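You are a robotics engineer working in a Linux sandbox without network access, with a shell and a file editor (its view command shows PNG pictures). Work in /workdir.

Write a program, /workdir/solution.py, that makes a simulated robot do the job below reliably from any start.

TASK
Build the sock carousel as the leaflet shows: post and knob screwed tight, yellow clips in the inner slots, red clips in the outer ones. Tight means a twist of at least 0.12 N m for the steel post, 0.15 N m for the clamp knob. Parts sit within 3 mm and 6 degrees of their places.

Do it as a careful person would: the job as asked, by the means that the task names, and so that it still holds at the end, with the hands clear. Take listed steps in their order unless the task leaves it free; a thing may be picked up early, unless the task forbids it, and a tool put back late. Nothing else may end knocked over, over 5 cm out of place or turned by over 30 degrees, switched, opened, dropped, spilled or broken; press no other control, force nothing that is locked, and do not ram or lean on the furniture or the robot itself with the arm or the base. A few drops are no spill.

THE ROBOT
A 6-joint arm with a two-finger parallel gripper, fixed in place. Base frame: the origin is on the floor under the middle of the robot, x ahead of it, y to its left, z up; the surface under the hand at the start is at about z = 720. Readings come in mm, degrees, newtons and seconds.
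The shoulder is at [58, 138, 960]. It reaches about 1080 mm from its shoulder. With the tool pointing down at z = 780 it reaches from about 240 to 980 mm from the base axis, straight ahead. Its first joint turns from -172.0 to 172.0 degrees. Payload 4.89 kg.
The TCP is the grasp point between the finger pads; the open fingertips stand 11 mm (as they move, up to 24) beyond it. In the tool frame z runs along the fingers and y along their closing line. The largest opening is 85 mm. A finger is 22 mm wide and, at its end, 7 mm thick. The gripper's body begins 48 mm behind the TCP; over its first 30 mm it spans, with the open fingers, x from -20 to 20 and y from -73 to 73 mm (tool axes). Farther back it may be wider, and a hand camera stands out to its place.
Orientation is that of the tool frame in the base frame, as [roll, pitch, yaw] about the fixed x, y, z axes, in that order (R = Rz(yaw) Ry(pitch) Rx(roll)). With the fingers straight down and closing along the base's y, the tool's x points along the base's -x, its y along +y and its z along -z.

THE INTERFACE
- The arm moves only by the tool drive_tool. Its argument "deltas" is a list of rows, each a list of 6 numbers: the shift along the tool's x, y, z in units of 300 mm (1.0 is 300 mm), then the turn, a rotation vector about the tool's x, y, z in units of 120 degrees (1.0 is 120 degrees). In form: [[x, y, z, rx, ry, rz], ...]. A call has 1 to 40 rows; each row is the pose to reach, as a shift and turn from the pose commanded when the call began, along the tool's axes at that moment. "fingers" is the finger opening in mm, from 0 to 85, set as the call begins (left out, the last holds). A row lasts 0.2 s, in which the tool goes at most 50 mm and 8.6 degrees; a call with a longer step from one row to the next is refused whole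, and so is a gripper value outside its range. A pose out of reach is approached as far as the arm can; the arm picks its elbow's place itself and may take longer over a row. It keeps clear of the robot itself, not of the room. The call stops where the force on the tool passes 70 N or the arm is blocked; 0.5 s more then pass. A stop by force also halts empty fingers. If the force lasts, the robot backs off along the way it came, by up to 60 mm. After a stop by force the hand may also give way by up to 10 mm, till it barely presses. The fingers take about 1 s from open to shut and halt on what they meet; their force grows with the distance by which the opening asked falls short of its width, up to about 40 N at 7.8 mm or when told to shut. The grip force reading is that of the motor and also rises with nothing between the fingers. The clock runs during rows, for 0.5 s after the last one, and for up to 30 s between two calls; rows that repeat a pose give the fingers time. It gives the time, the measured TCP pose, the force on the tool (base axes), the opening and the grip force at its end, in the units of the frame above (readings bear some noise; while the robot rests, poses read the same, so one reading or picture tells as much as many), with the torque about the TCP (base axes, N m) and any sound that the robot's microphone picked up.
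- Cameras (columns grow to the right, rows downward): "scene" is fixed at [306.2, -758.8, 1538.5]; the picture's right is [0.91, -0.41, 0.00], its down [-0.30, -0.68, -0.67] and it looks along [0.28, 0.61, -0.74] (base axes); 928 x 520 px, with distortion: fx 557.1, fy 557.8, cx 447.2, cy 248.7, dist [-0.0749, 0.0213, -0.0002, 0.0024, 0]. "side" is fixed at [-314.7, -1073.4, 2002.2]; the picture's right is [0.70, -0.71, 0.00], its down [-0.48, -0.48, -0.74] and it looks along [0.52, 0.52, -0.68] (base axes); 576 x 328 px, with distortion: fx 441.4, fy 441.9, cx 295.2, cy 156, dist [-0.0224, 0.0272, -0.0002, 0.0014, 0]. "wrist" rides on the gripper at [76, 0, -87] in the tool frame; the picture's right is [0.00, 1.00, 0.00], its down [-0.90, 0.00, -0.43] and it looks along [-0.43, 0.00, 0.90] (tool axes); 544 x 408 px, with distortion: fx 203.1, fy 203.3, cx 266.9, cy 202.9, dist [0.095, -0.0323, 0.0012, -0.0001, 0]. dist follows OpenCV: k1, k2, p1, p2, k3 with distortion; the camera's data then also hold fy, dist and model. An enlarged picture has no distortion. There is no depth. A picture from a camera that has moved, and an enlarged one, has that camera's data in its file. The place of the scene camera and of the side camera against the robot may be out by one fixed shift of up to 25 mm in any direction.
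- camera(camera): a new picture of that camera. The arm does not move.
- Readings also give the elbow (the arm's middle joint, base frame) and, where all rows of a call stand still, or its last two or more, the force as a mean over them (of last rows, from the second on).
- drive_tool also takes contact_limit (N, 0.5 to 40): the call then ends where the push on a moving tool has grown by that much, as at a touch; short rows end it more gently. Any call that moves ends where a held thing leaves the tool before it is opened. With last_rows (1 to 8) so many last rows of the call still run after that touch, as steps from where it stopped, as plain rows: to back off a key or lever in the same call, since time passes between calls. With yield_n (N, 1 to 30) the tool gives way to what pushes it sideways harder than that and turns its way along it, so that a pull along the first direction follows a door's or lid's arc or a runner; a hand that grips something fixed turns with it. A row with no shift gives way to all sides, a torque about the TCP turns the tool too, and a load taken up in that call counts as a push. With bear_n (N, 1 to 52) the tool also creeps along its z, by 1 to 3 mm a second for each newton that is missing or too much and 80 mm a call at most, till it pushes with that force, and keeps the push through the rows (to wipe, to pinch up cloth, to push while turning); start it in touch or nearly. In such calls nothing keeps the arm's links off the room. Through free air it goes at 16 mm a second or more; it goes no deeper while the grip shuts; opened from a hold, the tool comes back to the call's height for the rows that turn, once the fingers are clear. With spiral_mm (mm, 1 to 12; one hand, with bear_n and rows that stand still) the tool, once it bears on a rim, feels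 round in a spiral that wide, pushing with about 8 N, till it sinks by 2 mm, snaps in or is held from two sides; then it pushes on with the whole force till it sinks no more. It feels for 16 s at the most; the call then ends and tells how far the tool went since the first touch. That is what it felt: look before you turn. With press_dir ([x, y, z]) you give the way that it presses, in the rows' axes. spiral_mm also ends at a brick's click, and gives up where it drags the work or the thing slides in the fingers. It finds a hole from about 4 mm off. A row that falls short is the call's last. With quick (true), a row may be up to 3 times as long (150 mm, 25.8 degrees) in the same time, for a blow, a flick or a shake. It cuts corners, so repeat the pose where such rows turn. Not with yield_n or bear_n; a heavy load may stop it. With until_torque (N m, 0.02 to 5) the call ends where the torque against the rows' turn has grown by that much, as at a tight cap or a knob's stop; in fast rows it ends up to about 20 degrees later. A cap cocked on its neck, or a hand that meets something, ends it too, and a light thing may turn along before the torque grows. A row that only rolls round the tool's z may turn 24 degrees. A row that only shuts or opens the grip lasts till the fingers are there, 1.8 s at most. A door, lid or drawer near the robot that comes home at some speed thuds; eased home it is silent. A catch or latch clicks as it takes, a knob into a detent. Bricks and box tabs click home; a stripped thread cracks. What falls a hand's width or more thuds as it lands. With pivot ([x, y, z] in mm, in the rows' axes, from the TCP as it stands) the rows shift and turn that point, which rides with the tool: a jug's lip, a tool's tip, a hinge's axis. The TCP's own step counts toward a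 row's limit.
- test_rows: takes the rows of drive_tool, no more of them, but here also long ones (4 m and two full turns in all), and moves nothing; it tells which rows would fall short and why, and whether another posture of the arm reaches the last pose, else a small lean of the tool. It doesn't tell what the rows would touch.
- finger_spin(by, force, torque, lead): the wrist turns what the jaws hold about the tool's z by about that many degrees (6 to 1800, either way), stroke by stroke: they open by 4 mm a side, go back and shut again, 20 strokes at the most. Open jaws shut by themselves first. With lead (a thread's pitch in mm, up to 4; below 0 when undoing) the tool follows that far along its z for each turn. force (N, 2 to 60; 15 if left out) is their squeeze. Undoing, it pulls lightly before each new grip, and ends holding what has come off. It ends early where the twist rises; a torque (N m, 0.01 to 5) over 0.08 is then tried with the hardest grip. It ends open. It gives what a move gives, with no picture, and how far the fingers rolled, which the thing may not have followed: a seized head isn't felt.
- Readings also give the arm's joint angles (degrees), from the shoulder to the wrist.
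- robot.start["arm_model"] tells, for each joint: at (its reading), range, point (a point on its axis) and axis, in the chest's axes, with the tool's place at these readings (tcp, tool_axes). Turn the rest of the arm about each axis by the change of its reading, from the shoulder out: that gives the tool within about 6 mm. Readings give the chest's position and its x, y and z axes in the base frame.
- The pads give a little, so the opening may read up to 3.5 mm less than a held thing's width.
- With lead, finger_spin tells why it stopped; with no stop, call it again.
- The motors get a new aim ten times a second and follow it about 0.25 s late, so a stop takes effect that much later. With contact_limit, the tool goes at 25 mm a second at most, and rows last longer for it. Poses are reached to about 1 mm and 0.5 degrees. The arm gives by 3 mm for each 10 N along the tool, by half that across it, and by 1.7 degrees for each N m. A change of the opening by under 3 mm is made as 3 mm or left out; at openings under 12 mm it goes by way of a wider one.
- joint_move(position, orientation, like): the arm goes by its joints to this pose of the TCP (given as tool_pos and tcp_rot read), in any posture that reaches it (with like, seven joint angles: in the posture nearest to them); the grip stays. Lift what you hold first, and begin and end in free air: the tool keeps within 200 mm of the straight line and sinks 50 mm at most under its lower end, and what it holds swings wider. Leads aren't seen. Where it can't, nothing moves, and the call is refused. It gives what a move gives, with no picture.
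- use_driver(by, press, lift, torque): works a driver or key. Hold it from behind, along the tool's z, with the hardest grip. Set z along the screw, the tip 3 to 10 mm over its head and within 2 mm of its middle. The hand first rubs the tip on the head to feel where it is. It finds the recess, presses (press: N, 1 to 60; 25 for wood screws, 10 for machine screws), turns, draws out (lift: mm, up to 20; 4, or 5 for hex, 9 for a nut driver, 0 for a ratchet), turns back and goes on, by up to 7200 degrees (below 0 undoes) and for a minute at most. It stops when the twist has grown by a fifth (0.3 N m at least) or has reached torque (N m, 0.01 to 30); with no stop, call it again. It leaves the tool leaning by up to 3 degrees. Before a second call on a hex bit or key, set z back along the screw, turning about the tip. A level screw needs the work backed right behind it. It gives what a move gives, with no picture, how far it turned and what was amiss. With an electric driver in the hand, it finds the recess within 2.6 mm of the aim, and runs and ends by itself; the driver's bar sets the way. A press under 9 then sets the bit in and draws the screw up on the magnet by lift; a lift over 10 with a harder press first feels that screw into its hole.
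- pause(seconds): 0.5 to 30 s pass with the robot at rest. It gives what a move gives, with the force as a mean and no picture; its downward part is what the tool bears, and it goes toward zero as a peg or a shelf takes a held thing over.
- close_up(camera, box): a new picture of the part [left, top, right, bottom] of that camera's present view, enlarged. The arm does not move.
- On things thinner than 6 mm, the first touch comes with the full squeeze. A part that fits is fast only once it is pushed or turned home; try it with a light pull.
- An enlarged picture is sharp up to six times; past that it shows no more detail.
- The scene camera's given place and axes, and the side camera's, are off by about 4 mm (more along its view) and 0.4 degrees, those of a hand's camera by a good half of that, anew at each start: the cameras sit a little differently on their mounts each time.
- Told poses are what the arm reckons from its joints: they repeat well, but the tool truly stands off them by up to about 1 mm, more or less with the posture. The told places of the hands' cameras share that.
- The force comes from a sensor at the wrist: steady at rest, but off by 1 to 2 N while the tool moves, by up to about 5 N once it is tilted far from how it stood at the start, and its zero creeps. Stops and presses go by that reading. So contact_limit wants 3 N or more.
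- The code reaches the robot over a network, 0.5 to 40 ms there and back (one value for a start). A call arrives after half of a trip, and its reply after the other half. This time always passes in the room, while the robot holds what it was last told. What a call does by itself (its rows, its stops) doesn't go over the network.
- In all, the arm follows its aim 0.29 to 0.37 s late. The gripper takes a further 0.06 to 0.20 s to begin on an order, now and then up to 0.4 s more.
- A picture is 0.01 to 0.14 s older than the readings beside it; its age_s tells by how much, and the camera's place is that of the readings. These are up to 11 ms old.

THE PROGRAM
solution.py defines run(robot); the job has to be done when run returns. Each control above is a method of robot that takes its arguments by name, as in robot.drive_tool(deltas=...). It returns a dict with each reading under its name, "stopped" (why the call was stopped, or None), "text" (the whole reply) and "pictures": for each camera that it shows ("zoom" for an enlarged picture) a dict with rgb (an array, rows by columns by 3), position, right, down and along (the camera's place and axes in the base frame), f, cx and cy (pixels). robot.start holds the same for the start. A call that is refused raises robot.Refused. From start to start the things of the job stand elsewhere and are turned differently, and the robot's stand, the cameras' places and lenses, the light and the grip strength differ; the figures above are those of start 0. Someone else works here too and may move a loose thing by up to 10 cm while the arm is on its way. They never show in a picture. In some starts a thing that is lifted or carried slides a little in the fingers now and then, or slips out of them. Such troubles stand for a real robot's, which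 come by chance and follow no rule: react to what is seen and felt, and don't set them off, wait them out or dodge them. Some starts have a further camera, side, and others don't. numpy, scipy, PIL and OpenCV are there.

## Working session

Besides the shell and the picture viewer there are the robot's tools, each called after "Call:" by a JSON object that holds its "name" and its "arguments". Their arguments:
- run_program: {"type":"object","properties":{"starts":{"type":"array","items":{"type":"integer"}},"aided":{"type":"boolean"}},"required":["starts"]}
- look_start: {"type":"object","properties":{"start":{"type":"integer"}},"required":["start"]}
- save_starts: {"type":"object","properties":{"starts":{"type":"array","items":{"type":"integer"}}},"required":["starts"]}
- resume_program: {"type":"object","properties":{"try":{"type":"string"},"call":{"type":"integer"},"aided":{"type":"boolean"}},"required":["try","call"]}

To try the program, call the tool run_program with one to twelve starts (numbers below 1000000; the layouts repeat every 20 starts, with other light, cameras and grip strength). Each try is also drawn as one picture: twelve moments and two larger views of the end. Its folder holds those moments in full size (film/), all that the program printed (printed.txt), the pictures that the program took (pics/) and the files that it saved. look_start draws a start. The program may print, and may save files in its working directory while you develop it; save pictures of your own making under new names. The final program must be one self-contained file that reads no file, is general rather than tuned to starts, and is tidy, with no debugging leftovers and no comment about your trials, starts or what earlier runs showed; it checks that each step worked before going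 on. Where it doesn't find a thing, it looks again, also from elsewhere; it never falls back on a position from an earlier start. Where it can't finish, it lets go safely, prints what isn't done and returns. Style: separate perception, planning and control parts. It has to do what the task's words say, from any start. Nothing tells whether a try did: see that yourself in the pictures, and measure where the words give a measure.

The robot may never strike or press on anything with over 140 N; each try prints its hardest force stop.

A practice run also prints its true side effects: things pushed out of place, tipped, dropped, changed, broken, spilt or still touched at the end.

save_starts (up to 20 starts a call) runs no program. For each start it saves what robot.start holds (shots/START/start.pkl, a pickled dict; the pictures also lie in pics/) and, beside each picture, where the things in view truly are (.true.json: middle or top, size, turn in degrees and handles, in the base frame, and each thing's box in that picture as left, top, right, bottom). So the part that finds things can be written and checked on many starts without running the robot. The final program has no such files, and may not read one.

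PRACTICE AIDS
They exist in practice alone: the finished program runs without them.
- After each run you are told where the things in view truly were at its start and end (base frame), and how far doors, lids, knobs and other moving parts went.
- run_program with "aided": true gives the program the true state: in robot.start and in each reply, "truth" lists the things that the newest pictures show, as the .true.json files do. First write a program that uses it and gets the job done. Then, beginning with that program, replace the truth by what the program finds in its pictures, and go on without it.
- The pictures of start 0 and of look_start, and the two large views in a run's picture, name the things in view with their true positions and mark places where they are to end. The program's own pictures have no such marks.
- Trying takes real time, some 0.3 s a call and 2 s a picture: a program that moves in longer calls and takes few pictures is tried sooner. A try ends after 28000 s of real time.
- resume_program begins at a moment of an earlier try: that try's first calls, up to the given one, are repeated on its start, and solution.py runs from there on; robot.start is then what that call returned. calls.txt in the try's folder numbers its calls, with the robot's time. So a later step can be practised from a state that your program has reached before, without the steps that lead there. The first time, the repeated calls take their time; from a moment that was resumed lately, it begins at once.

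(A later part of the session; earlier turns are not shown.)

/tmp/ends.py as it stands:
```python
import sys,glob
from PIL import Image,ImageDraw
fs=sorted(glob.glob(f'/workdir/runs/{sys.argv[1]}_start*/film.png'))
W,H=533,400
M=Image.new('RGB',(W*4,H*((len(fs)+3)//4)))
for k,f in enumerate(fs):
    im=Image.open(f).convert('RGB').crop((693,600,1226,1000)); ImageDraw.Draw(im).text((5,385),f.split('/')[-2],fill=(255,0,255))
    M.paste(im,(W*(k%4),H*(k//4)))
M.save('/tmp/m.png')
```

View /tmp/m.png

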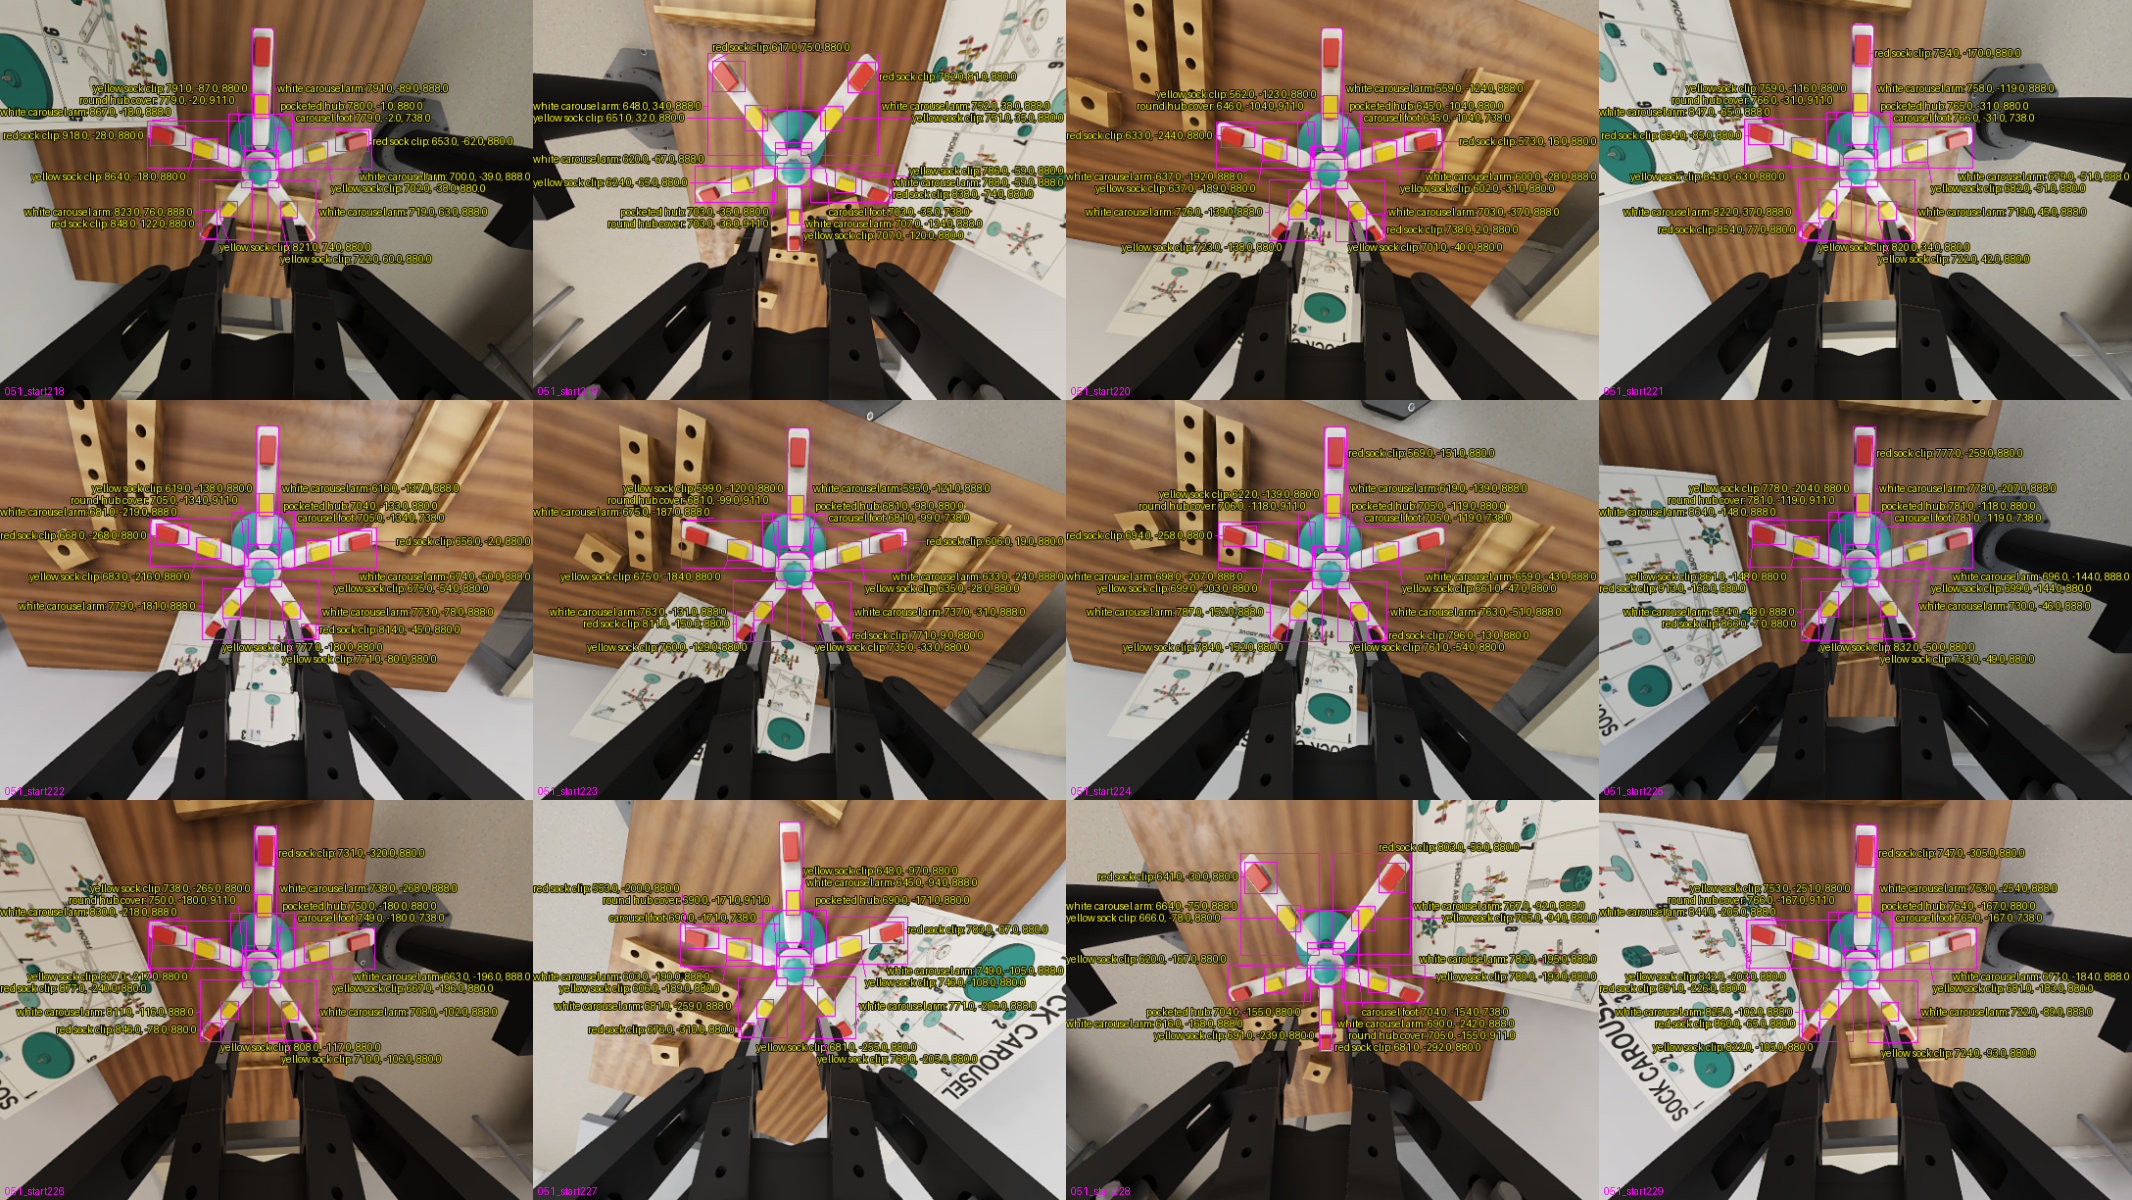

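Call:
{"name": "run_program", "arguments": {"starts": [230,231,232,233,234,235,236,237,238,239,240,241]}}

```text
start 230: the program ran to its end; ended at 819 s after 439 calls; force stops 0; side effects: none; picture: runs/052_start230/film.png
truly, at the start (base frame, mm): carousel foot middle [750.0, -122.0, 738.0], turned 117.0 degrees; pocketed hub middle [587.0, -103.0, 736.0], turned 145.0 degrees; white carousel arm middle [509.0, 376.0, 726.0], turned -80.0 degrees; white carousel arm middle [630.0, 291.0, 736.0], turned 116.0 degrees; white carousel arm middle [794.0, 79.0, 726.0], turned -27.0 degrees; white carousel arm middle [584.0, 57.0, 726.0], turned 162.0 degrees; white carousel arm middle [881.0, 171.0, 726.0], turned -167.0 degrees; round hub cover middle [433.0, -215.0, 725.0], turned 136.0 degrees; yellow sock clip middle [457.0, -321.0, 764.0], turned -88.0 degrees; yellow sock clip middle [507.0, -319.0, 764.0], turned -88.0 degrees; yellow sock clip middle [557.0, -318.0, 764.0], turned -88.0 degrees; yellow sock clip middle [607.0, -316.0, 764.0], turned -88.0 degrees; yellow sock clip middle [657.0, -314.0, 764.0], turned -88.0 degrees; red sock clip middle [498.0, -385.0, 764.0], turned -89.0 degrees; red sock clip middle [548.0, -384.0, 764.0], turned -89.0 degrees; red sock clip middle [598.0, -383.0, 764.0], turned -89.0 degrees
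truly, at the end (base frame, mm): carousel foot middle [721.0, -90.0, 738.0], turned 116.0 degrees; pocketed hub middle [722.0, -90.0, 880.0], turned 176.0 degrees; white carousel arm middle [715.0, -179.0, 888.0], turned -94.0 degrees; white carousel arm middle [779.0, -23.0, 888.0], turned 50.0 degrees; white carousel arm middle [803.0, -124.0, 888.0], turned -22.0 degrees; white carousel arm middle [675.0, -15.0, 888.0], turned 122.0 degrees; white carousel arm middle [636.0, -112.0, 888.0], turned -166.0 degrees; round hub cover middle [721.0, -91.0, 911.0], turned 163.0 degrees; yellow sock clip middle [716.0, -175.0, 880.0], turned -94.0 degrees; yellow sock clip middle [776.0, -25.0, 880.0], turned 50.0 degrees; yellow sock clip middle [678.0, -18.0, 880.0], turned -58.0 degrees; yellow sock clip middle [639.0, -110.0, 880.0], turned 14.0 degrees; yellow sock clip middle [800.0, -123.0, 880.0], turned -22.0 degrees; red sock clip middle [851.0, -143.0, 880.0], turned -22.0 degrees; red sock clip middle [711.0, -230.0, 880.0], turned -94.0 degrees; red sock clip middle [812.0, 17.0, 880.0], turned 50.0 degrees
The carousel is built.

start 231: the program ran to its end; ended at 791 s after 419 calls; force stops 0; side effects: none; picture: runs/052_start231/film.png
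truly, at the start (base frame, mm): carousel foot middle [889.0, -158.0, 738.0], turned -94.0 degrees; pocketed hub middle [612.0, -161.0, 736.0], turned 58.0 degrees; white carousel arm middle [616.0, 129.0, 740.0], turned 51.0 degrees; white carousel arm middle [729.0, 133.0, 742.0], turned -99.0 degrees; white carousel arm middle [963.0, 95.0, 729.0], turned -13.0 degrees; white carousel arm middle [733.0, -224.0, 726.0], turned 130.0 degrees; white carousel arm middle [660.0, -35.0, 726.0], turned 169.0 degrees; round hub cover middle [849.0, -311.0, 725.0], turned -165.0 degrees; yellow sock clip middle [670.0, -405.0, 764.0], turned -93.0 degrees; yellow sock clip middle [720.0, -407.0, 764.0], turned -93.0 degrees; yellow sock clip middle [770.0, -409.0, 764.0], turned -93.0 degrees; yellow sock clip middle [820.0, -411.0, 764.0], turned -93.0 degrees; yellow sock clip middle [870.0, -414.0, 764.0], turned -93.0 degrees; red sock clip middle [583.0, -486.0, 764.0], turned -89.0 degrees; red sock clip middle [633.0, -485.0, 764.0], turned -89.0 degrees; red sock clip middle [683.0, -485.0, 764.0], turned -89.0 degrees
truly, at the end (base frame, mm): carousel foot middle [827.0, -74.0, 738.0], turned -94.0 degrees; pocketed hub middle [827.0, -74.0, 880.0], turned 38.0 degrees; white carousel arm middle [830.0, -162.0, 888.0], turned -88.0 degrees; white carousel arm middle [744.0, -103.0, 888.0], turned -160.0 degrees; white carousel arm middle [877.0, 0.0, 888.0], turned 56.0 degrees; white carousel arm middle [912.0, -98.0, 888.0], turned -16.0 degrees; white carousel arm middle [773.0, -3.0, 888.0], turned 128.0 degrees; round hub cover middle [826.0, -74.0, 911.0], turned -91.0 degrees; yellow sock clip middle [909.0, -97.0, 880.0], turned -17.0 degrees;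 yellow sock clip middle [830.0, -159.0, 880.0], turned -88.0 degrees; yellow sock clip middle [776.0, -6.0, 880.0], turned -52.0 degrees; yellow sock clip middle [747.0, -102.0, 880.0], turned 19.0 degrees; yellow sock clip middle [875.0, -3.0, 880.0], turned 56.0 degrees; red sock clip middle [961.0, -113.0, 880.0], turned -16.0 degrees; red sock clip middle [906.0, 42.0, 880.0], turned 56.0 degrees; red sock clip middle [831.0, -215.0, 880.0], turned -88.0 degrees
The carousel is built.

start 232: the program ran to its end; ended at 823 s after 431 calls; force stops 0; side effects: none; picture: runs/052_start232/film.png
truly, at the start (base frame, mm): carousel foot middle [664.0, -207.0, 738.0], turned 90.0 degrees; pocketed hub middle [584.0, 45.0, 736.0], turned -1.0 degrees; white carousel arm middle [811.0, 242.0, 726.0], turned 95.0 degrees; white carousel arm middle [570.0, 262.0, 742.0], turned -74.0 degrees; white carousel arm middle [752.0, -36.0, 726.0], turned 48.0 degrees; white carousel arm middle [659.0, 154.0, 738.0], turned -76.0 degrees; white carousel arm middle [725.0, 325.0, 734.0], turned 110.0 degrees; round hub cover middle [812.0, -330.0, 725.0], turned 115.0 degrees; yellow sock clip middle [526.0, -322.0, 764.0], turned -92.0 degrees; yellow sock clip middle [576.0, -324.0, 764.0], turned -92.0 degrees; yellow sock clip middle [626.0, -326.0, 764.0], turned -92.0 degrees; yellow sock clip middle [676.0, -328.0, 764.0], turned -92.0 degrees; yellow sock clip middle [726.0, -329.0, 764.0], turned -92.0 degrees; red sock clip middle [521.0, -392.0, 764.0], turned -90.0 degrees; red sock clip middle [571.0, -392.0, 764.0], turned -90.0 degrees; red sock clip middle [621.0, -392.0, 764.0], turned -90.0 degrees
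truly, at the end (base frame, mm): carousel foot middle [660.0, -62.0, 738.0], turned 88.0 degrees; pocketed hub middle [659.0, -62.0, 880.0], turned -50.0 degrees; white carousel arm middle [637.0, -148.0, 888.0], turned -104.0 degrees; white carousel arm middle [627.0, 20.0, 888.0], turned 111.0 degrees; white carousel arm middle [734.0, -110.0, 888.0], turned -32.0 degrees; white carousel arm middle [727.0, -6.0, 888.0], turned 39.0 degrees; white carousel arm middle [571.0, -67.0, 888.0], turned -176.0 degrees; round hub cover middle [660.0, -62.0, 911.0], turned 114.0 degrees; yellow sock clip middle [574.0, -67.0, 880.0], turned -177.0 degrees; yellow sock clip middle [638.0, -145.0, 880.0], turned -105.0 degrees; yellow sock clip middle [628.0, 16.0, 880.0], turned -68.0 degrees; yellow sock clip middle [725.0, -7.0, 880.0], turned 39.0 degrees; yellow sock clip middle [732.0, -108.0, 880.0], turned 147.0 degrees; red sock clip middle [625.0, -199.0, 880.0], turned -104.0 degrees; red sock clip middle [608.0, 68.0, 880.0], turned -69.0 degrees; red sock clip middle [520.0, -71.0, 880.0], turned 4.0 degrees
The carousel is built.

start 233: the program ran to its end; ended at 872 s after 464 calls; force stops 0; side effects: none; picture: runs/052_start233/film.png
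truly, at the start (base frame, mm): carousel foot middle [683.0, -144.0, 738.0], turned 93.0 degrees; pocketed hub middle [821.0, -239.0, 736.0], turned 22.0 degrees; white carousel arm middle [562.0, 86.0, 726.0], turned -75.0 degrees; white carousel arm middle [634.0, 63.0, 726.0], turned 98.0 degrees; white carousel arm middle [789.0, 172.0, 742.0], turned -96.0 degrees; white carousel arm middle [971.0, 114.0, 729.0], turned -5.0 degrees; white carousel arm middle [937.0, 248.0, 730.0], turned 59.0 degrees; round hub cover middle [819.0, 20.0, 725.0], turned -164.0 degrees; yellow sock clip middle [683.0, -343.0, 764.0], turned -95.0 degrees; yellow sock clip middle [733.0, -347.0, 764.0], turned -95.0 degrees; yellow sock clip middle [783.0, -352.0, 764.0], turned -95.0 degrees; yellow sock clip middle [833.0, -356.0, 764.0], turned -95.0 degrees; yellow sock clip middle [883.0, -361.0, 764.0], turned -95.0 degrees; red sock clip middle [571.0, -443.0, 764.0], turned -89.0 degrees; red sock clip middle [621.0, -442.0, 764.0], turned -89.0 degrees; red sock clip middle [671.0, -442.0, 764.0], turned -89.0 degrees
truly, at the end (base frame, mm): carousel foot middle [681.0, -145.0, 738.0], turned 91.0 degrees; pocketed hub middle [681.0, -145.0, 880.0], turned 30.0 degrees; white carousel arm middle [741.0, -80.0, 888.0], turned 48.0 degrees; white carousel arm middle [761.0, -182.0, 888.0], turned -25.0 degrees; white carousel arm middle [670.0, -233.0, 888.0], turned -97.0 degrees; white carousel arm middle [594.0, -162.0, 888.0], turned -169.0 degrees; white carousel arm middle [637.0, -68.0, 888.0], turned 120.0 degrees; round hub cover middle [681.0, -145.0, 911.0], turned -67.0 degrees; yellow sock clip middle [757.0, -180.0, 880.0], turned 155.0 degrees;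 yellow sock clip middle [597.0, -161.0, 880.0], turned 11.0 degrees; yellow sock clip middle [640.0, -71.0, 880.0], turned -60.0 degrees; yellow sock clip middle [738.0, -82.0, 880.0], turned 48.0 degrees; yellow sock clip middle [670.0, -230.0, 880.0], turned -97.0 degrees; red sock clip middle [775.0, -41.0, 880.0], turned 48.0 degrees; red sock clip middle [543.0, -173.0, 880.0], turned 11.0 degrees; red sock clip middle [808.0, -203.0, 880.0], turned -24.0 degrees
Trying again, since the post has left the fingers.
The carousel is built.

start 234: the program ran to its end; ended at 907 s after 476 calls; force stops 0; side effects: none; picture: runs/052_start234/film.png
truly, at the start (base frame, mm): carousel foot middle [814.0, -178.0, 738.0], turned 76.0 degrees; pocketed hub middle [635.0, -198.0, 736.0], turned -7.0 degrees; white carousel arm middle [460.0, 159.0, 726.0], turned -74.0 degrees; white carousel arm middle [600.0, 46.0, 726.0], turned 176.0 degrees; white carousel arm middle [789.0, 25.0, 726.0], turned -129.0 degrees; white carousel arm middle [601.0, 195.0, 737.0], turned -93.0 degrees; white carousel arm middle [784.0, 243.0, 726.0], turned 106.0 degrees; round hub cover middle [504.0, -531.0, 725.0], turned -46.0 degrees; yellow sock clip middle [530.0, -375.0, 764.0], turned -90.0 degrees; yellow sock clip middle [580.0, -375.0, 764.0], turned -90.0 degrees; yellow sock clip middle [630.0, -375.0, 764.0], turned -90.0 degrees; yellow sock clip middle [680.0, -375.0, 764.0], turned -90.0 degrees; yellow sock clip middle [730.0, -375.0, 764.0], turned -90.0 degrees; red sock clip middle [530.0, -450.0, 764.0], turned -90.0 degrees; red sock clip middle [580.0, -450.0, 764.0], turned -90.0 degrees; red sock clip middle [630.0, -450.0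, 764.0], turned -90.0 degrees
truly, at the end (base frame, mm): carousel foot middle [751.0, -30.0, 738.0], turned 76.0 degrees; pocketed hub middle [751.0, -31.0, 880.0], turned 31.0 degrees; white carousel arm middle [665.0, -51.0, 888.0], turned -167.0 degrees; white carousel arm middle [705.0, 45.0, 888.0], turned 121.0 degrees; white carousel arm middle [833.0, -65.0, 888.0], turned -23.0 degrees; white carousel arm middle [744.0, -119.0, 888.0], turned -95.0 degrees; white carousel arm middle [809.0, 37.0, 888.0], turned 49.0 degrees; round hub cover middle [752.0, -30.0, 911.0], turned -9.0 degrees; yellow sock clip middle [744.0, -115.0, 880.0], turned -95.0 degrees; yellow sock clip middle [806.0, 34.0, 880.0], turned 49.0 degrees; yellow sock clip middle [707.0, 42.0, 880.0], turned -59.0 degrees; yellow sock clip middle [668.0, -51.0, 880.0], turned 13.0 degrees; yellow sock clip middle [830.0, -63.0, 880.0], turned 157.0 degrees; red sock clip middle [741.0, -170.0, 880.0], turned -95.0 degrees; red sock clip middle [842.0, 75.0, 880.0], turned 49.0 degrees; red sock clip middle [678.0, 90.0, 880.0], turned -59.0 degrees
Trying again, since the red clip has left the fingers.
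The carousel is built.

start 235: the program ran to its end; ended at 918 s after 467 calls; force stops 0; side effects: none; picture: runs/052_start235/film.png
truly, at the start (base frame, mm): carousel foot middle [849.0, -219.0, 738.0], turned 90.0 degrees; pocketed hub middle [784.0, 21.0, 736.0], turned 56.0 degrees; white carousel arm middle [477.0, 100.0, 726.0], turned -75.0 degrees; white carousel arm middle [806.0, 207.0, 743.0], turned -169.0 degrees; white carousel arm middle [615.0, -4.0, 726.0], turned 82.0 degrees; white carousel arm middle [789.0, -90.0, 726.0], turned -161.0 degrees; white carousel arm middle [535.0, 275.0, 730.0], turned 105.0 degrees; round hub cover middle [694.0, -248.0, 725.0], turned -162.0 degrees; yellow sock clip middle [545.0, -347.0, 764.0], turned -86.0 degrees; yellow sock clip middle [595.0, -343.0, 764.0], turned -86.0 degrees; yellow sock clip middle [644.0, -340.0, 764.0], turned -86.0 degrees; yellow sock clip middle [694.0, -336.0, 764.0], turned -86.0 degrees; yellow sock clip middle [744.0, -332.0, 764.0], turned -86.0 degrees; red sock clip middle [486.0, -439.0, 764.0], turned -87.0 degrees; red sock clip middle [536.0, -436.0, 764.0], turned -87.0 degrees; red sock clip middle [585.0, -433.0, 764.0], turned -87.0 degrees
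truly, at the end (base frame, mm): carousel foot middle [796.0, -194.0, 738.0], turned 89.0 degrees; pocketed hub middle [796.0, -194.0, 880.0], turned 29.0 degrees; white carousel arm middle [786.0, -282.0, 888.0], turned -97.0 degrees; white carousel arm middle [709.0, -210.0, 888.0], turned -169.0 degrees; white carousel arm middle [855.0, -128.0, 888.0], turned 48.0 degrees; white carousel arm middle [876.0, -231.0, 888.0], turned -25.0 degrees; white carousel arm middle [753.0, -116.0, 888.0], turned 119.0 degrees; round hub cover middle [796.0, -194.0, 911.0], turned -80.0 degrees; yellow sock clip middle [873.0, -231.0, 880.0], turned -25.0 degrees; yellow sock clip middle [754.0, -119.0, 880.0], turned -61.0 degrees; yellow sock clip middle [712.0, -210.0, 880.0], turned 11.0 degrees; yellow sock clip middle [786.0, -278.0, 880.0], turned -97.0 degrees; yellow sock clip middle [853.0, -131.0, 880.0], turned -133.0 degrees; red sock clip middle [923.0, -254.0, 880.0], turned -25.0 degrees; red sock clip middle [889.0, -90.0, 880.0], turned 48.0 degrees; red sock clip middle [780.0, -333.0, 880.0], turned -97.0 degrees
Trying again, since the arm has left the fingers.
The carousel is built.

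start 236: the program ran to its end; ended at 873 s after 467 calls; force stops 0; side effects: none; picture: runs/052_start236/film.png
truly, at the start (base frame, mm): carousel foot middle [609.0, -51.0, 738.0], turned -5.0 degrees; pocketed hub middle [436.0, -5.0, 736.0], turned -147.0 degrees; white carousel arm middle [365.0, 236.0, 726.0], turned 88.0 degrees; white carousel arm middle [743.0, 229.0, 728.0], turned 1.0 degrees; white carousel arm middle [509.0, 190.0, 743.0], turned -69.0 degrees; white carousel arm middle [598.0, 203.0, 742.0], turned 73.0 degrees; white carousel arm middle [664.0, 72.0, 726.0], turned -178.0 degrees; round hub cover middle [715.0, -177.0, 725.0], turned -4.0 degrees; yellow sock clip middle [447.0, -303.0, 764.0], turned -88.0 degrees; yellow sock clip middle [497.0, -301.0, 764.0], turned -88.0 degrees; yellow sock clip middle [547.0, -299.0, 764.0], turned -88.0 degrees; yellow sock clip middle [597.0, -297.0, 764.0], turned -88.0 degrees; yellow sock clip middle [647.0, -295.0, 764.0], turned -88.0 degrees; red sock clip middle [373.0, -450.0, 764.0], turned -90.0 degrees; red sock clip middle [423.0, -451.0, 764.0], turned -90.0 degrees; red sock clip middle [473.0, -451.0, 764.0], turned -90.0 degrees
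truly, at the end (base frame, mm): carousel foot middle [609.0, -51.0, 738.0], turned -5.0 degrees; pocketed hub middle [609.0, -50.0, 880.0], turned 179.0 degrees; white carousel arm middle [559.0, 22.0, 888.0], turned 125.0 degrees; white carousel arm middle [663.0, 20.0, 888.0], turned 53.0 degrees; white carousel arm middle [607.0, -139.0, 888.0], turned -91.0 degrees; white carousel arm middle [693.0, -80.0, 888.0], turned -19.0 degrees; white carousel arm middle [525.0, -76.0, 888.0], turned -163.0 degrees; round hub cover middle [610.0, -51.0, 911.0], turned 4.0 degrees; yellow sock clip middle [661.0, 18.0, 880.0], turned 53.0 degrees; yellow sock clip middle [607.0, -135.0, 880.0], turned -91.0 degrees; yellow sock clip middle [528.0, -76.0, 880.0], turned 17.0 degrees; yellow sock clip middle [690.0, -78.0, 880.0], turned 161.0 degrees; yellow sock clip middle [561.0, 19.0, 880.0], turned 125.0 degrees; red sock clip middle [695.0, 61.0, 880.0], turned 53.0 degrees; red sock clip middle [606.0, -190.0, 880.0], turned -91.0 degrees; red sock clip middle [476.0, -91.0, 880.0], turned 17.0 degrees
The carousel is built.

start 237: the program ran to its end; ended at 863 s after 455 calls; force stops 0; side effects: none; picture: runs/052_start237/film.png
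truly, at the start (base frame, mm): carousel foot middle [726.0, -103.0, 738.0], turned -177.0 degrees; pocketed hub middle [550.0, 64.0, 736.0], turned 63.0 degrees; white carousel arm middle [799.0, 68.0, 726.0], turned -49.0 degrees; white carousel arm middle [564.0, 271.0, 742.0], turned -92.0 degrees; white carousel arm middle [489.0, 257.0, 742.0], turned -88.0 degrees; white carousel arm middle [634.0, 315.0, 742.0], turned 106.0 degrees; white carousel arm middle [829.0, 286.0, 726.0], turned -149.0 degrees; round hub cover middle [757.0, -224.0, 725.0], turned 176.0 degrees; yellow sock clip middle [512.0, -323.0, 764.0], turned -91.0 degrees; yellow sock clip middle [562.0, -324.0, 764.0], turned -91.0 degrees; yellow sock clip middle [612.0, -325.0, 764.0], turned -91.0 degrees; yellow sock clip middle [662.0, -326.0, 764.0], turned -91.0 degrees; yellow sock clip middle [712.0, -327.0, 764.0], turned -91.0 degrees; red sock clip middle [573.0, -393.0, 764.0], turned -90.0 degrees; red sock clip middle [623.0, -393.0, 764.0], turned -90.0 degrees; red sock clip middle [673.0, -393.0, 764.0], turned -90.0 degrees
truly, at the end (base frame, mm): carousel foot middle [688.0, 1.0, 738.0], turned -178.0 degrees; pocketed hub middle [688.0, 1.0, 880.0], turned 50.0 degrees; white carousel arm middle [776.0, -5.0, 888.0], turned -4.0 degrees; white carousel arm middle [721.0, 83.0, 888.0], turned 68.0 degrees; white carousel arm middle [613.0, -46.0, 888.0], turned -148.0 degrees; white carousel arm middle [709.0, -85.0, 888.0], turned -76.0 degrees; white carousel arm middle [620.0, 58.0, 888.0], turned 140.0 degrees; round hub cover middle [688.0, 2.0, 911.0], turned 121.0 degrees; yellow sock clip middle [719.0, 80.0, 880.0], turned 67.0 degrees; yellow sock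 clip middle [708.0, -82.0, 880.0], turned -76.0 degrees; yellow sock clip middle [616.0, -44.0, 880.0], turned 32.0 degrees; yellow sock clip middle [772.0, -4.0, 880.0], turned -4.0 degrees; yellow sock clip middle [622.0, 55.0, 880.0], turned -40.0 degrees; red sock clip middle [740.0, 130.0, 880.0], turned 68.0 degrees; red sock clip middle [722.0, -135.0, 880.0], turned -76.0 degrees; red sock clip middle [827.0, -8.0, 880.0], turned -5.0 degrees
Trying again, since the fingers did not get hold of the cover.
The carousel is built.

start 238: the program ran to its end; ended at 782 s after 402 calls; force stops 0; side effects: none; picture: runs/052_start238/film.png
truly, at the start (base frame, mm): carousel foot middle [854.0, -87.0, 738.0], turned -102.0 degrees; pocketed hub middle [673.0, -76.0, 736.0], turned -149.0 degrees; white carousel arm middle [547.0, 131.0, 726.0], turned -88.0 degrees; white carousel arm middle [640.0, 194.0, 743.0], turned 135.0 degrees; white carousel arm middle [993.0, 226.0, 726.0], turned 138.0 degrees; white carousel arm middle [771.0, 235.0, 737.0], turned 64.0 degrees; white carousel arm middle [979.0, 59.0, 726.0], turned 178.0 degrees; round hub cover middle [709.0, -219.0, 725.0], turned 31.0 degrees; yellow sock clip middle [690.0, -385.0, 764.0], turned -83.0 degrees; yellow sock clip middle [740.0, -379.0, 764.0], turned -83.0 degrees; yellow sock clip middle [790.0, -373.0, 764.0], turned -83.0 degrees; yellow sock clip middle [839.0, -368.0, 764.0], turned -83.0 degrees; yellow sock clip middle [889.0, -362.0, 764.0], turned -83.0 degrees; red sock clip middle [630.0, -450.0, 764.0], turned -90.0 degrees; red sock clip middle [680.0, -450.0, 764.0], turned -90.0 degrees; red sock clip middle [730.0, -450.0, 764.0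], turned -90.0 degrees
truly, at the end (base frame, mm): carousel foot middle [779.0, 0.0, 738.0], turned -102.0 degrees; pocketed hub middle [779.0, 1.0, 880.0], turned -174.0 degrees; white carousel arm middle [824.0, 77.0, 888.0], turned 60.0 degrees; white carousel arm middle [866.0, -19.0, 888.0], turned -12.0 degrees; white carousel arm middle [721.0, 66.0, 888.0], turned 131.0 degrees; white carousel arm middle [788.0, -88.0, 888.0], turned -84.0 degrees; white carousel arm middle [698.0, -35.0, 888.0], turned -156.0 degrees; round hub cover middle [780.0, 0.0, 911.0], turned 47.0 degrees; yellow sock clip middle [788.0, -85.0, 880.0], turned -84.0 degrees; yellow sock clip middle [823.0, 73.0, 880.0], turned 60.0 degrees; yellow sock clip middle [723.0, 63.0, 880.0], turned -48.0 degrees; yellow sock clip middle [862.0, -19.0, 880.0], turned -12.0 degrees; yellow sock clip middle [701.0, -34.0, 880.0], turned 23.0 degrees; red sock clip middle [917.0, -30.0, 880.0], turned -12.0 degrees; red sock clip middle [851.0, 122.0, 880.0], turned -120.0 degrees; red sock clip middle [651.0, -56.0, 880.0], turned 24.0 degrees
The carousel is built.

start 239: the program ran to its end; ended at 793 s after 409 calls; force stops 0; side effects: none; picture: runs/052_start239/film.png
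truly, at the start (base frame, mm): carousel foot middle [703.0, -36.0, 738.0], turned -8.0 degrees; pocketed hub middle [535.0, -23.0, 736.0], turned -113.0 degrees; white carousel arm middle [492.0, 142.0, 741.0], turned 45.0 degrees; white carousel arm middle [769.0, 124.0, 726.0], turned -8.0 degrees; white carousel arm middle [582.0, 210.0, 742.0], turned 69.0 degrees; white carousel arm middle [652.0, 244.0, 742.0], turned -91.0 degrees; white carousel arm middle [801.0, 322.0, 726.0], turned 106.0 degrees; round hub cover middle [536.0, -244.0, 725.0], turned 96.0 degrees; yellow sock clip middle [661.0, -252.0, 764.0], turned -68.0 degrees; yellow sock clip middle [708.0, -233.0, 764.0], turned -68.0 degrees; yellow sock clip middle [754.0, -215.0, 764.0], turned -68.0 degrees; yellow sock clip middle [800.0, -196.0, 764.0], turned -68.0 degrees; yellow sock clip middle [847.0, -178.0, 764.0], turned -68.0 degrees; red sock clip middle [572.0, -331.0, 764.0], turned -97.0 degrees; red sock clip middle [621.0, -337.0, 764.0], turned -97.0 degrees; red sock clip middle [671.0, -342.0, 764.0], turned -97.0 degrees
truly, at the end (base frame, mm): carousel foot middle [700.0, -37.0, 738.0], turned -11.0 degrees; pocketed hub middle [700.0, -36.0, 880.0], turned -104.0 degrees; white carousel arm middle [618.0, -70.0, 888.0], turned -158.0 degrees; white carousel arm middle [786.0, -58.0, 888.0], turned -14.0 degrees; white carousel arm middle [747.0, 39.0, 888.0], turned 58.0 degrees; white carousel arm middle [706.0, -125.0, 888.0], turned -86.0 degrees; white carousel arm middle [644.0, 32.0, 888.0], turned 130.0 degrees; round hub cover middle [701.0, -37.0, 911.0], turned 121.0 degrees; yellow sock clip middle [745.0, 36.0, 880.0], turned 58.0 degrees; yellow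 sock clip middle [646.0, 29.0, 880.0], turned 130.0 degrees; yellow sock clip middle [782.0, -57.0, 880.0], turned 165.0 degrees; yellow sock clip middle [621.0, -68.0, 880.0], turned 24.0 degrees; yellow sock clip middle [705.0, -121.0, 880.0], turned 93.0 degrees; red sock clip middle [709.0, -176.0, 880.0], turned -86.0 degrees; red sock clip middle [610.0, 72.0, 880.0], turned -50.0 degrees; red sock clip middle [836.0, -70.0, 880.0], turned -15.0 degrees
The carousel is built.

start 240: the program ran to its end; ended at 838 s after 438 calls; force stops 0; side effects: none; picture: runs/052_start240/film.png
truly, at the start (base frame, mm): carousel foot middle [673.0, -218.0, 738.0], turned -30.0 degrees; pocketed hub middle [440.0, -103.0, 736.0], turned -111.0 degrees; white carousel arm middle [385.0, 173.0, 726.0], turned 72.0 degrees; white carousel arm middle [480.0, 234.0, 739.0], turned -69.0 degrees; white carousel arm middle [740.0, 28.0, 726.0], turned 95.0 degrees; white carousel arm middle [615.0, 39.0, 726.0], turned 17.0 degrees; white carousel arm middle [586.0, 303.0, 730.0], turned 108.0 degrees; round hub cover middle [421.0, 18.0, 725.0], turned 33.0 degrees; yellow sock clip middle [464.0, -382.0, 764.0], turned -90.0 degrees; yellow sock clip middle [514.0, -382.0, 764.0], turned -90.0 degrees; yellow sock clip middle [564.0, -382.0, 764.0], turned -90.0 degrees; yellow sock clip middle [614.0, -381.0, 764.0], turned -90.0 degrees; yellow sock clip middle [664.0, -381.0, 764.0], turned -90.0 degrees; red sock clip middle [409.0, -457.0, 764.0], turned -91.0 degrees; red sock clip middle [459.0, -459.0, 764.0], turned -91.0 degrees; red sock clip middle [509.0, -460.0, 764.0], turned -91.0 degrees
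truly, at the end (base frame, mm): carousel foot middle [645.0, -105.0, 738.0], turned -30.0 degrees; pocketed hub middle [644.0, -105.0, 880.0], turned -113.0 degrees; white carousel arm middle [599.0, -29.0, 888.0], turned 121.0 degrees; white carousel arm middle [703.0, -38.0, 888.0], turned 49.0 degrees; white carousel arm middle [726.0, -140.0, 888.0], turned -23.0 degrees; white carousel arm middle [637.0, -193.0, 888.0], turned -95.0 degrees; white carousel arm middle [558.0, -125.0, 888.0], turned -167.0 degrees; round hub cover middle [645.0, -105.0, 911.0], turned 19.0 degrees; yellow sock clip middle [701.0, -41.0, 880.0], turned 49.0 degrees; yellow sock clip middle [638.0, -190.0, 880.0], turned -95.0 degrees; yellow sock clip middle [562.0, -124.0, 880.0], turned 13.0 degrees; yellow sock clip middle [601.0, -32.0, 880.0], turned -59.0 degrees; yellow sock clip middle [723.0, -139.0, 880.0], turned -23.0 degrees; red sock clip middle [737.0, 1.0, 880.0], turned 48.0 degrees; red sock clip middle [633.0, -244.0, 880.0], turned -95.0 degrees; red sock clip middle [509.0, -136.0, 880.0], turned 13.0 degrees
Trying again, since the cover has left the fingers.
The carousel is built.

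start 241: the program ran to its end; ended at 863 s after 451 calls; force stops 0; side effects: none; picture: runs/052_start241/film.png
truly, at the start (base frame, mm): carousel foot middle [861.0, -129.0, 738.0], turned -79.0 degrees; pocketed hub middle [701.0, -94.0, 736.0], turned 54.0 degrees; white carousel arm middle [628.0, 335.0, 730.0], turned 80.0 degrees; white carousel arm middle [674.0, 175.0, 743.0], turned -118.0 degrees; white carousel arm middle [797.0, 21.0, 726.0], turned -177.0 degrees; white carousel arm middle [770.0, 186.0, 742.0], turned -108.0 degrees; white carousel arm middle [1021.0, 114.0, 726.0], turned -156.0 degrees; round hub cover middle [607.0, -309.0, 725.0], turned 54.0 degrees; yellow sock clip middle [691.0, -274.0, 764.0], turned -98.0 degrees; yellow sock clip middle [741.0, -281.0, 764.0], turned -98.0 degrees; yellow sock clip middle [790.0, -288.0, 764.0], turned -98.0 degrees; yellow sock clip middle [840.0, -295.0, 764.0], turned -98.0 degrees; yellow sock clip middle [889.0, -302.0, 764.0], turned -98.0 degrees; red sock clip middle [598.0, -429.0, 764.0], turned -81.0 degrees; red sock clip middle [647.0, -422.0, 764.0], turned -81.0 degrees; red sock clip middle [697.0, -414.0, 764.0], turned -81.0 degrees
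truly, at the end (base frame, mm): carousel foot middle [764.0, -16.0, 738.0], turned -80.0 degrees; pocketed hub middle [764.0, -15.0, 880.0], turned 34.0 degrees; white carousel arm middle [714.0, 58.0, 888.0], turned 124.0 degrees; white carousel arm middle [818.0, 55.0, 888.0], turned 52.0 degrees; white carousel arm middle [679.0, -40.0, 888.0], turned -163.0 degrees; white carousel arm middle [847.0, -45.0, 888.0], turned -20.0 degrees; white carousel arm middle [762.0, -103.0, 888.0], turned -91.0 degrees; round hub cover middle [765.0, -16.0, 911.0], turned 15.0 degrees; yellow sock clip middle [683.0, -39.0, 880.0], turned -161.0 degrees; yellow sock clip middle [844.0, -44.0, 880.0], turned 160.0 degrees; yellow sock clip middle [815.0, 52.0, 880.0], turned 53.0 degrees; yellow sock clip middle [763.0, -100.0, 880.0], turned -91.0 degrees; yellow sock clip middle [716.0, 56.0, 880.0], turned 124.0 degrees; red sock clip middle [895.0, -62.0, 880.0], turned -20.0 degrees; red sock clip middle [761.0, -155.0, 880.0], turned -91.0 degrees; red sock clip middle [849.0, 97.0, 880.0], turned 52.0 degrees
The carousel is built.
```

```bash
cd /workdir && python3 /tmp/ends.py 052; md5sum solution.py final_051.py runs/052_start241/solution.py; grep -nE "open\(|pickle|imwrite|truth|start ?[0-9]|TODO|debug" solution.py | head; grep -n "^import\|^from" solution.py; grep -n "print(" solution.py; cat runs/05[12]_*/printed.txt | sort | uniq -c
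```

```text
2a2adcd53e6317d8ac62ff7be6dfee59  solution.py
2a2adcd53e6317d8ac62ff7be6dfee59  final_051.py
2a2adcd53e6317d8ac62ff7be6dfee59  runs/052_start241/solution.py
1122:    def is_open(self, ceiling=np.inf):
1210:        if total > self.REGRIP_COST + 6 and source.is_open():
1223:        for rank, rest in enumerate(LAYOVERS[shape] + shape.rests if source.is_open() else ()):
1262:        return obstacles.overhang(thing.cloud) or not Stance(thing.shape, [thing.pose], obstacles).is_open(7)
6:import collections
7:import contextlib
8:import functools
9:import itertools
11:import cv2
12:import numpy as np
13:from scipy import ndimage
14:from scipy.spatial import ConvexHull, cKDTree
15:from scipy.spatial.transform import Rotation
1904:                print(f"Trying again, since {trouble}.")
1937:        print("Not done: " + ", ".join(f"{name} ({count})" for name, count in left.items()) if left
     24 The carousel is built.
      4 Trying again, since the arm has left the fingers.
      1 Trying again, since the arm is not where it was.
      1 Trying again, since the cover has left the fingers.
      1 Trying again, since the fingers did not get hold of the cover.
      1 Trying again, since the foot is not where it was.
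      1 Trying again, since the hub has left the fingers.
      2 Trying again, since the hub is not where it was.
      1 Trying again, since the knob has left the fingers.
      2 Trying again, since the post has left the fingers.
      1 Trying again, since the red clip has left the fingers.
```

View /tmp/m.png

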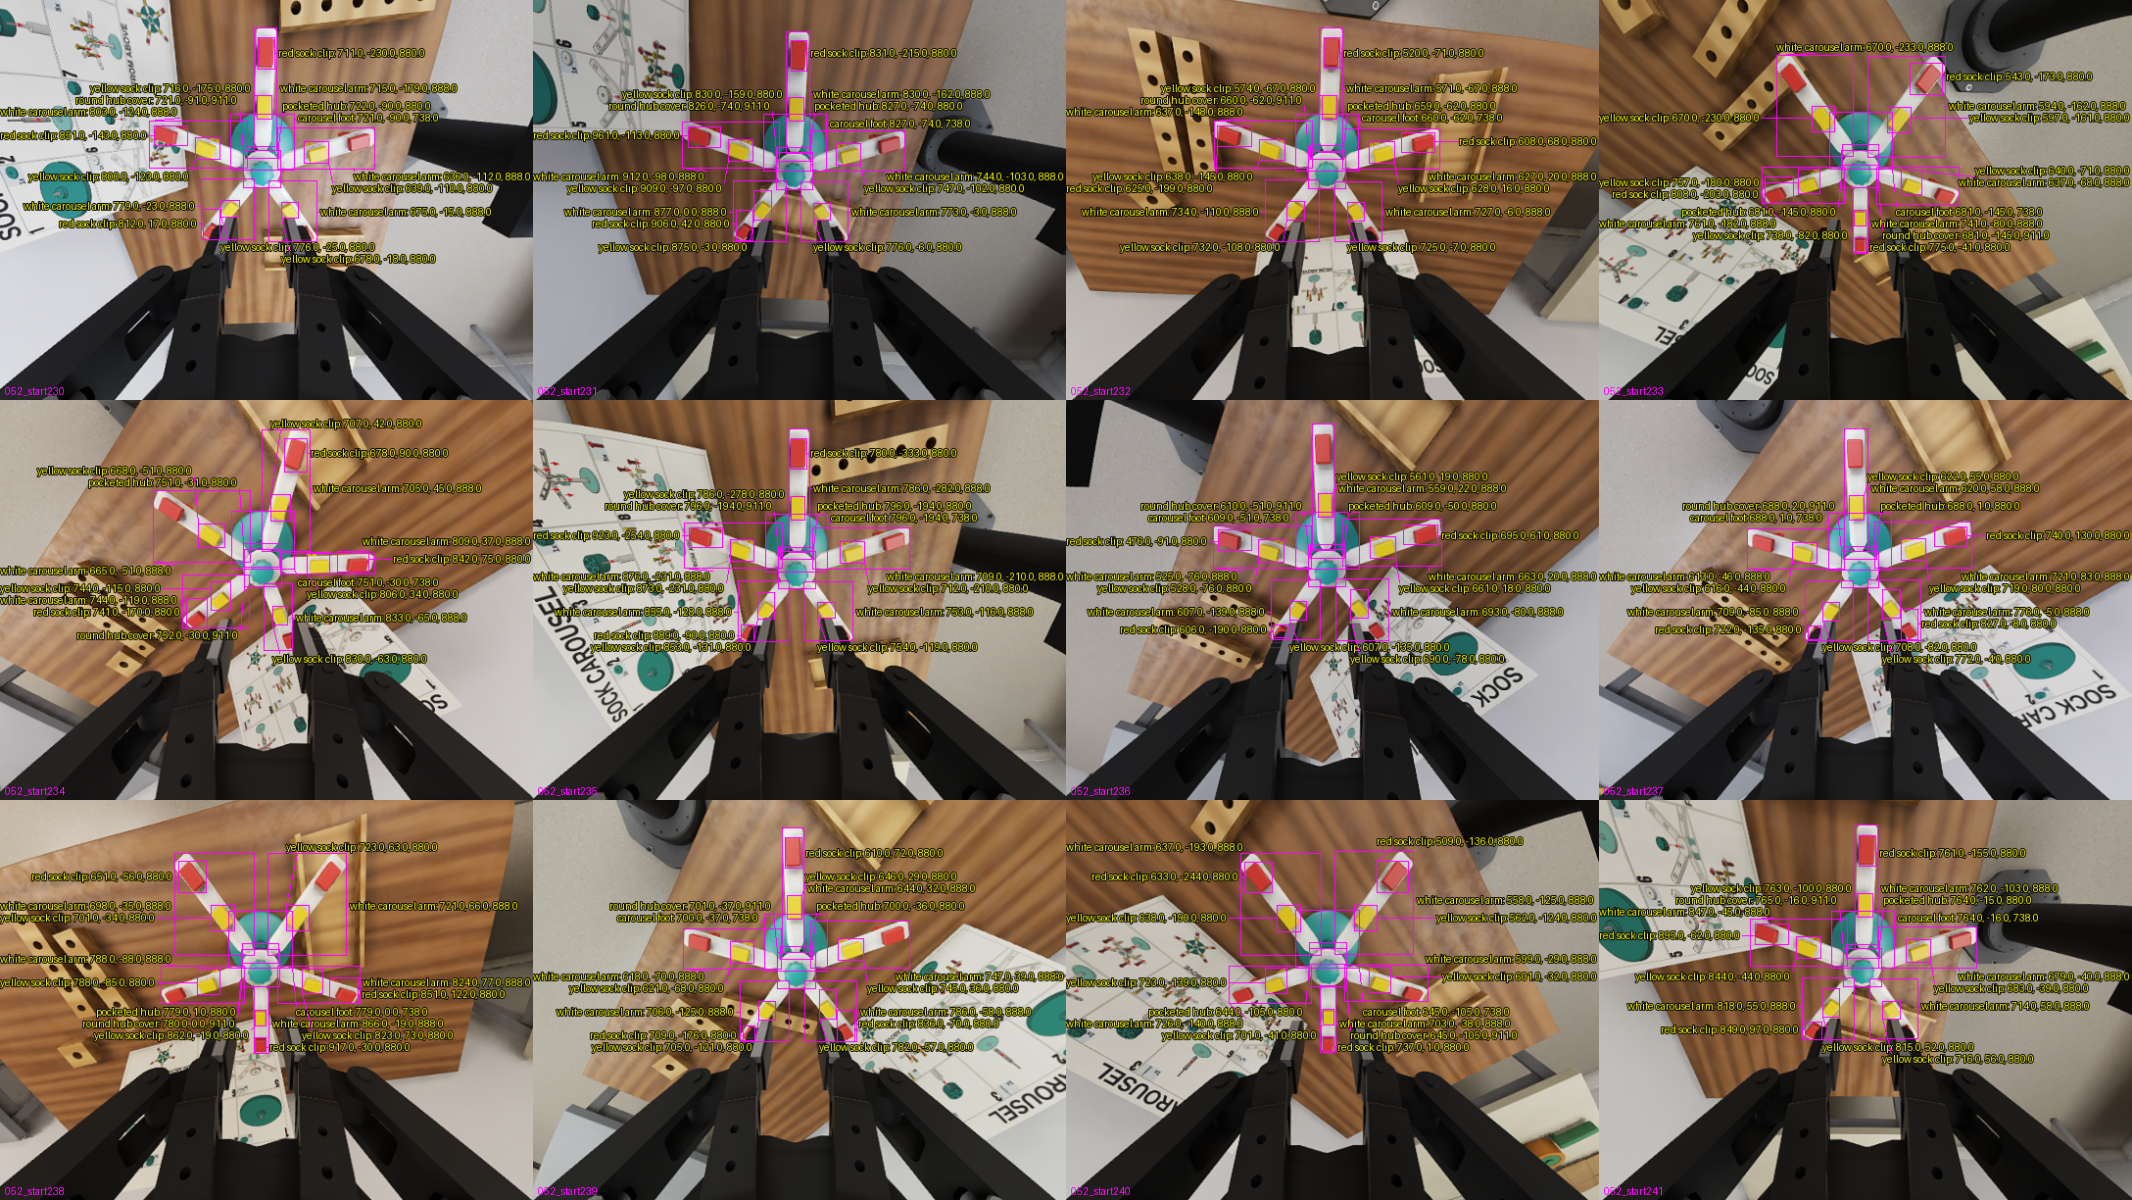

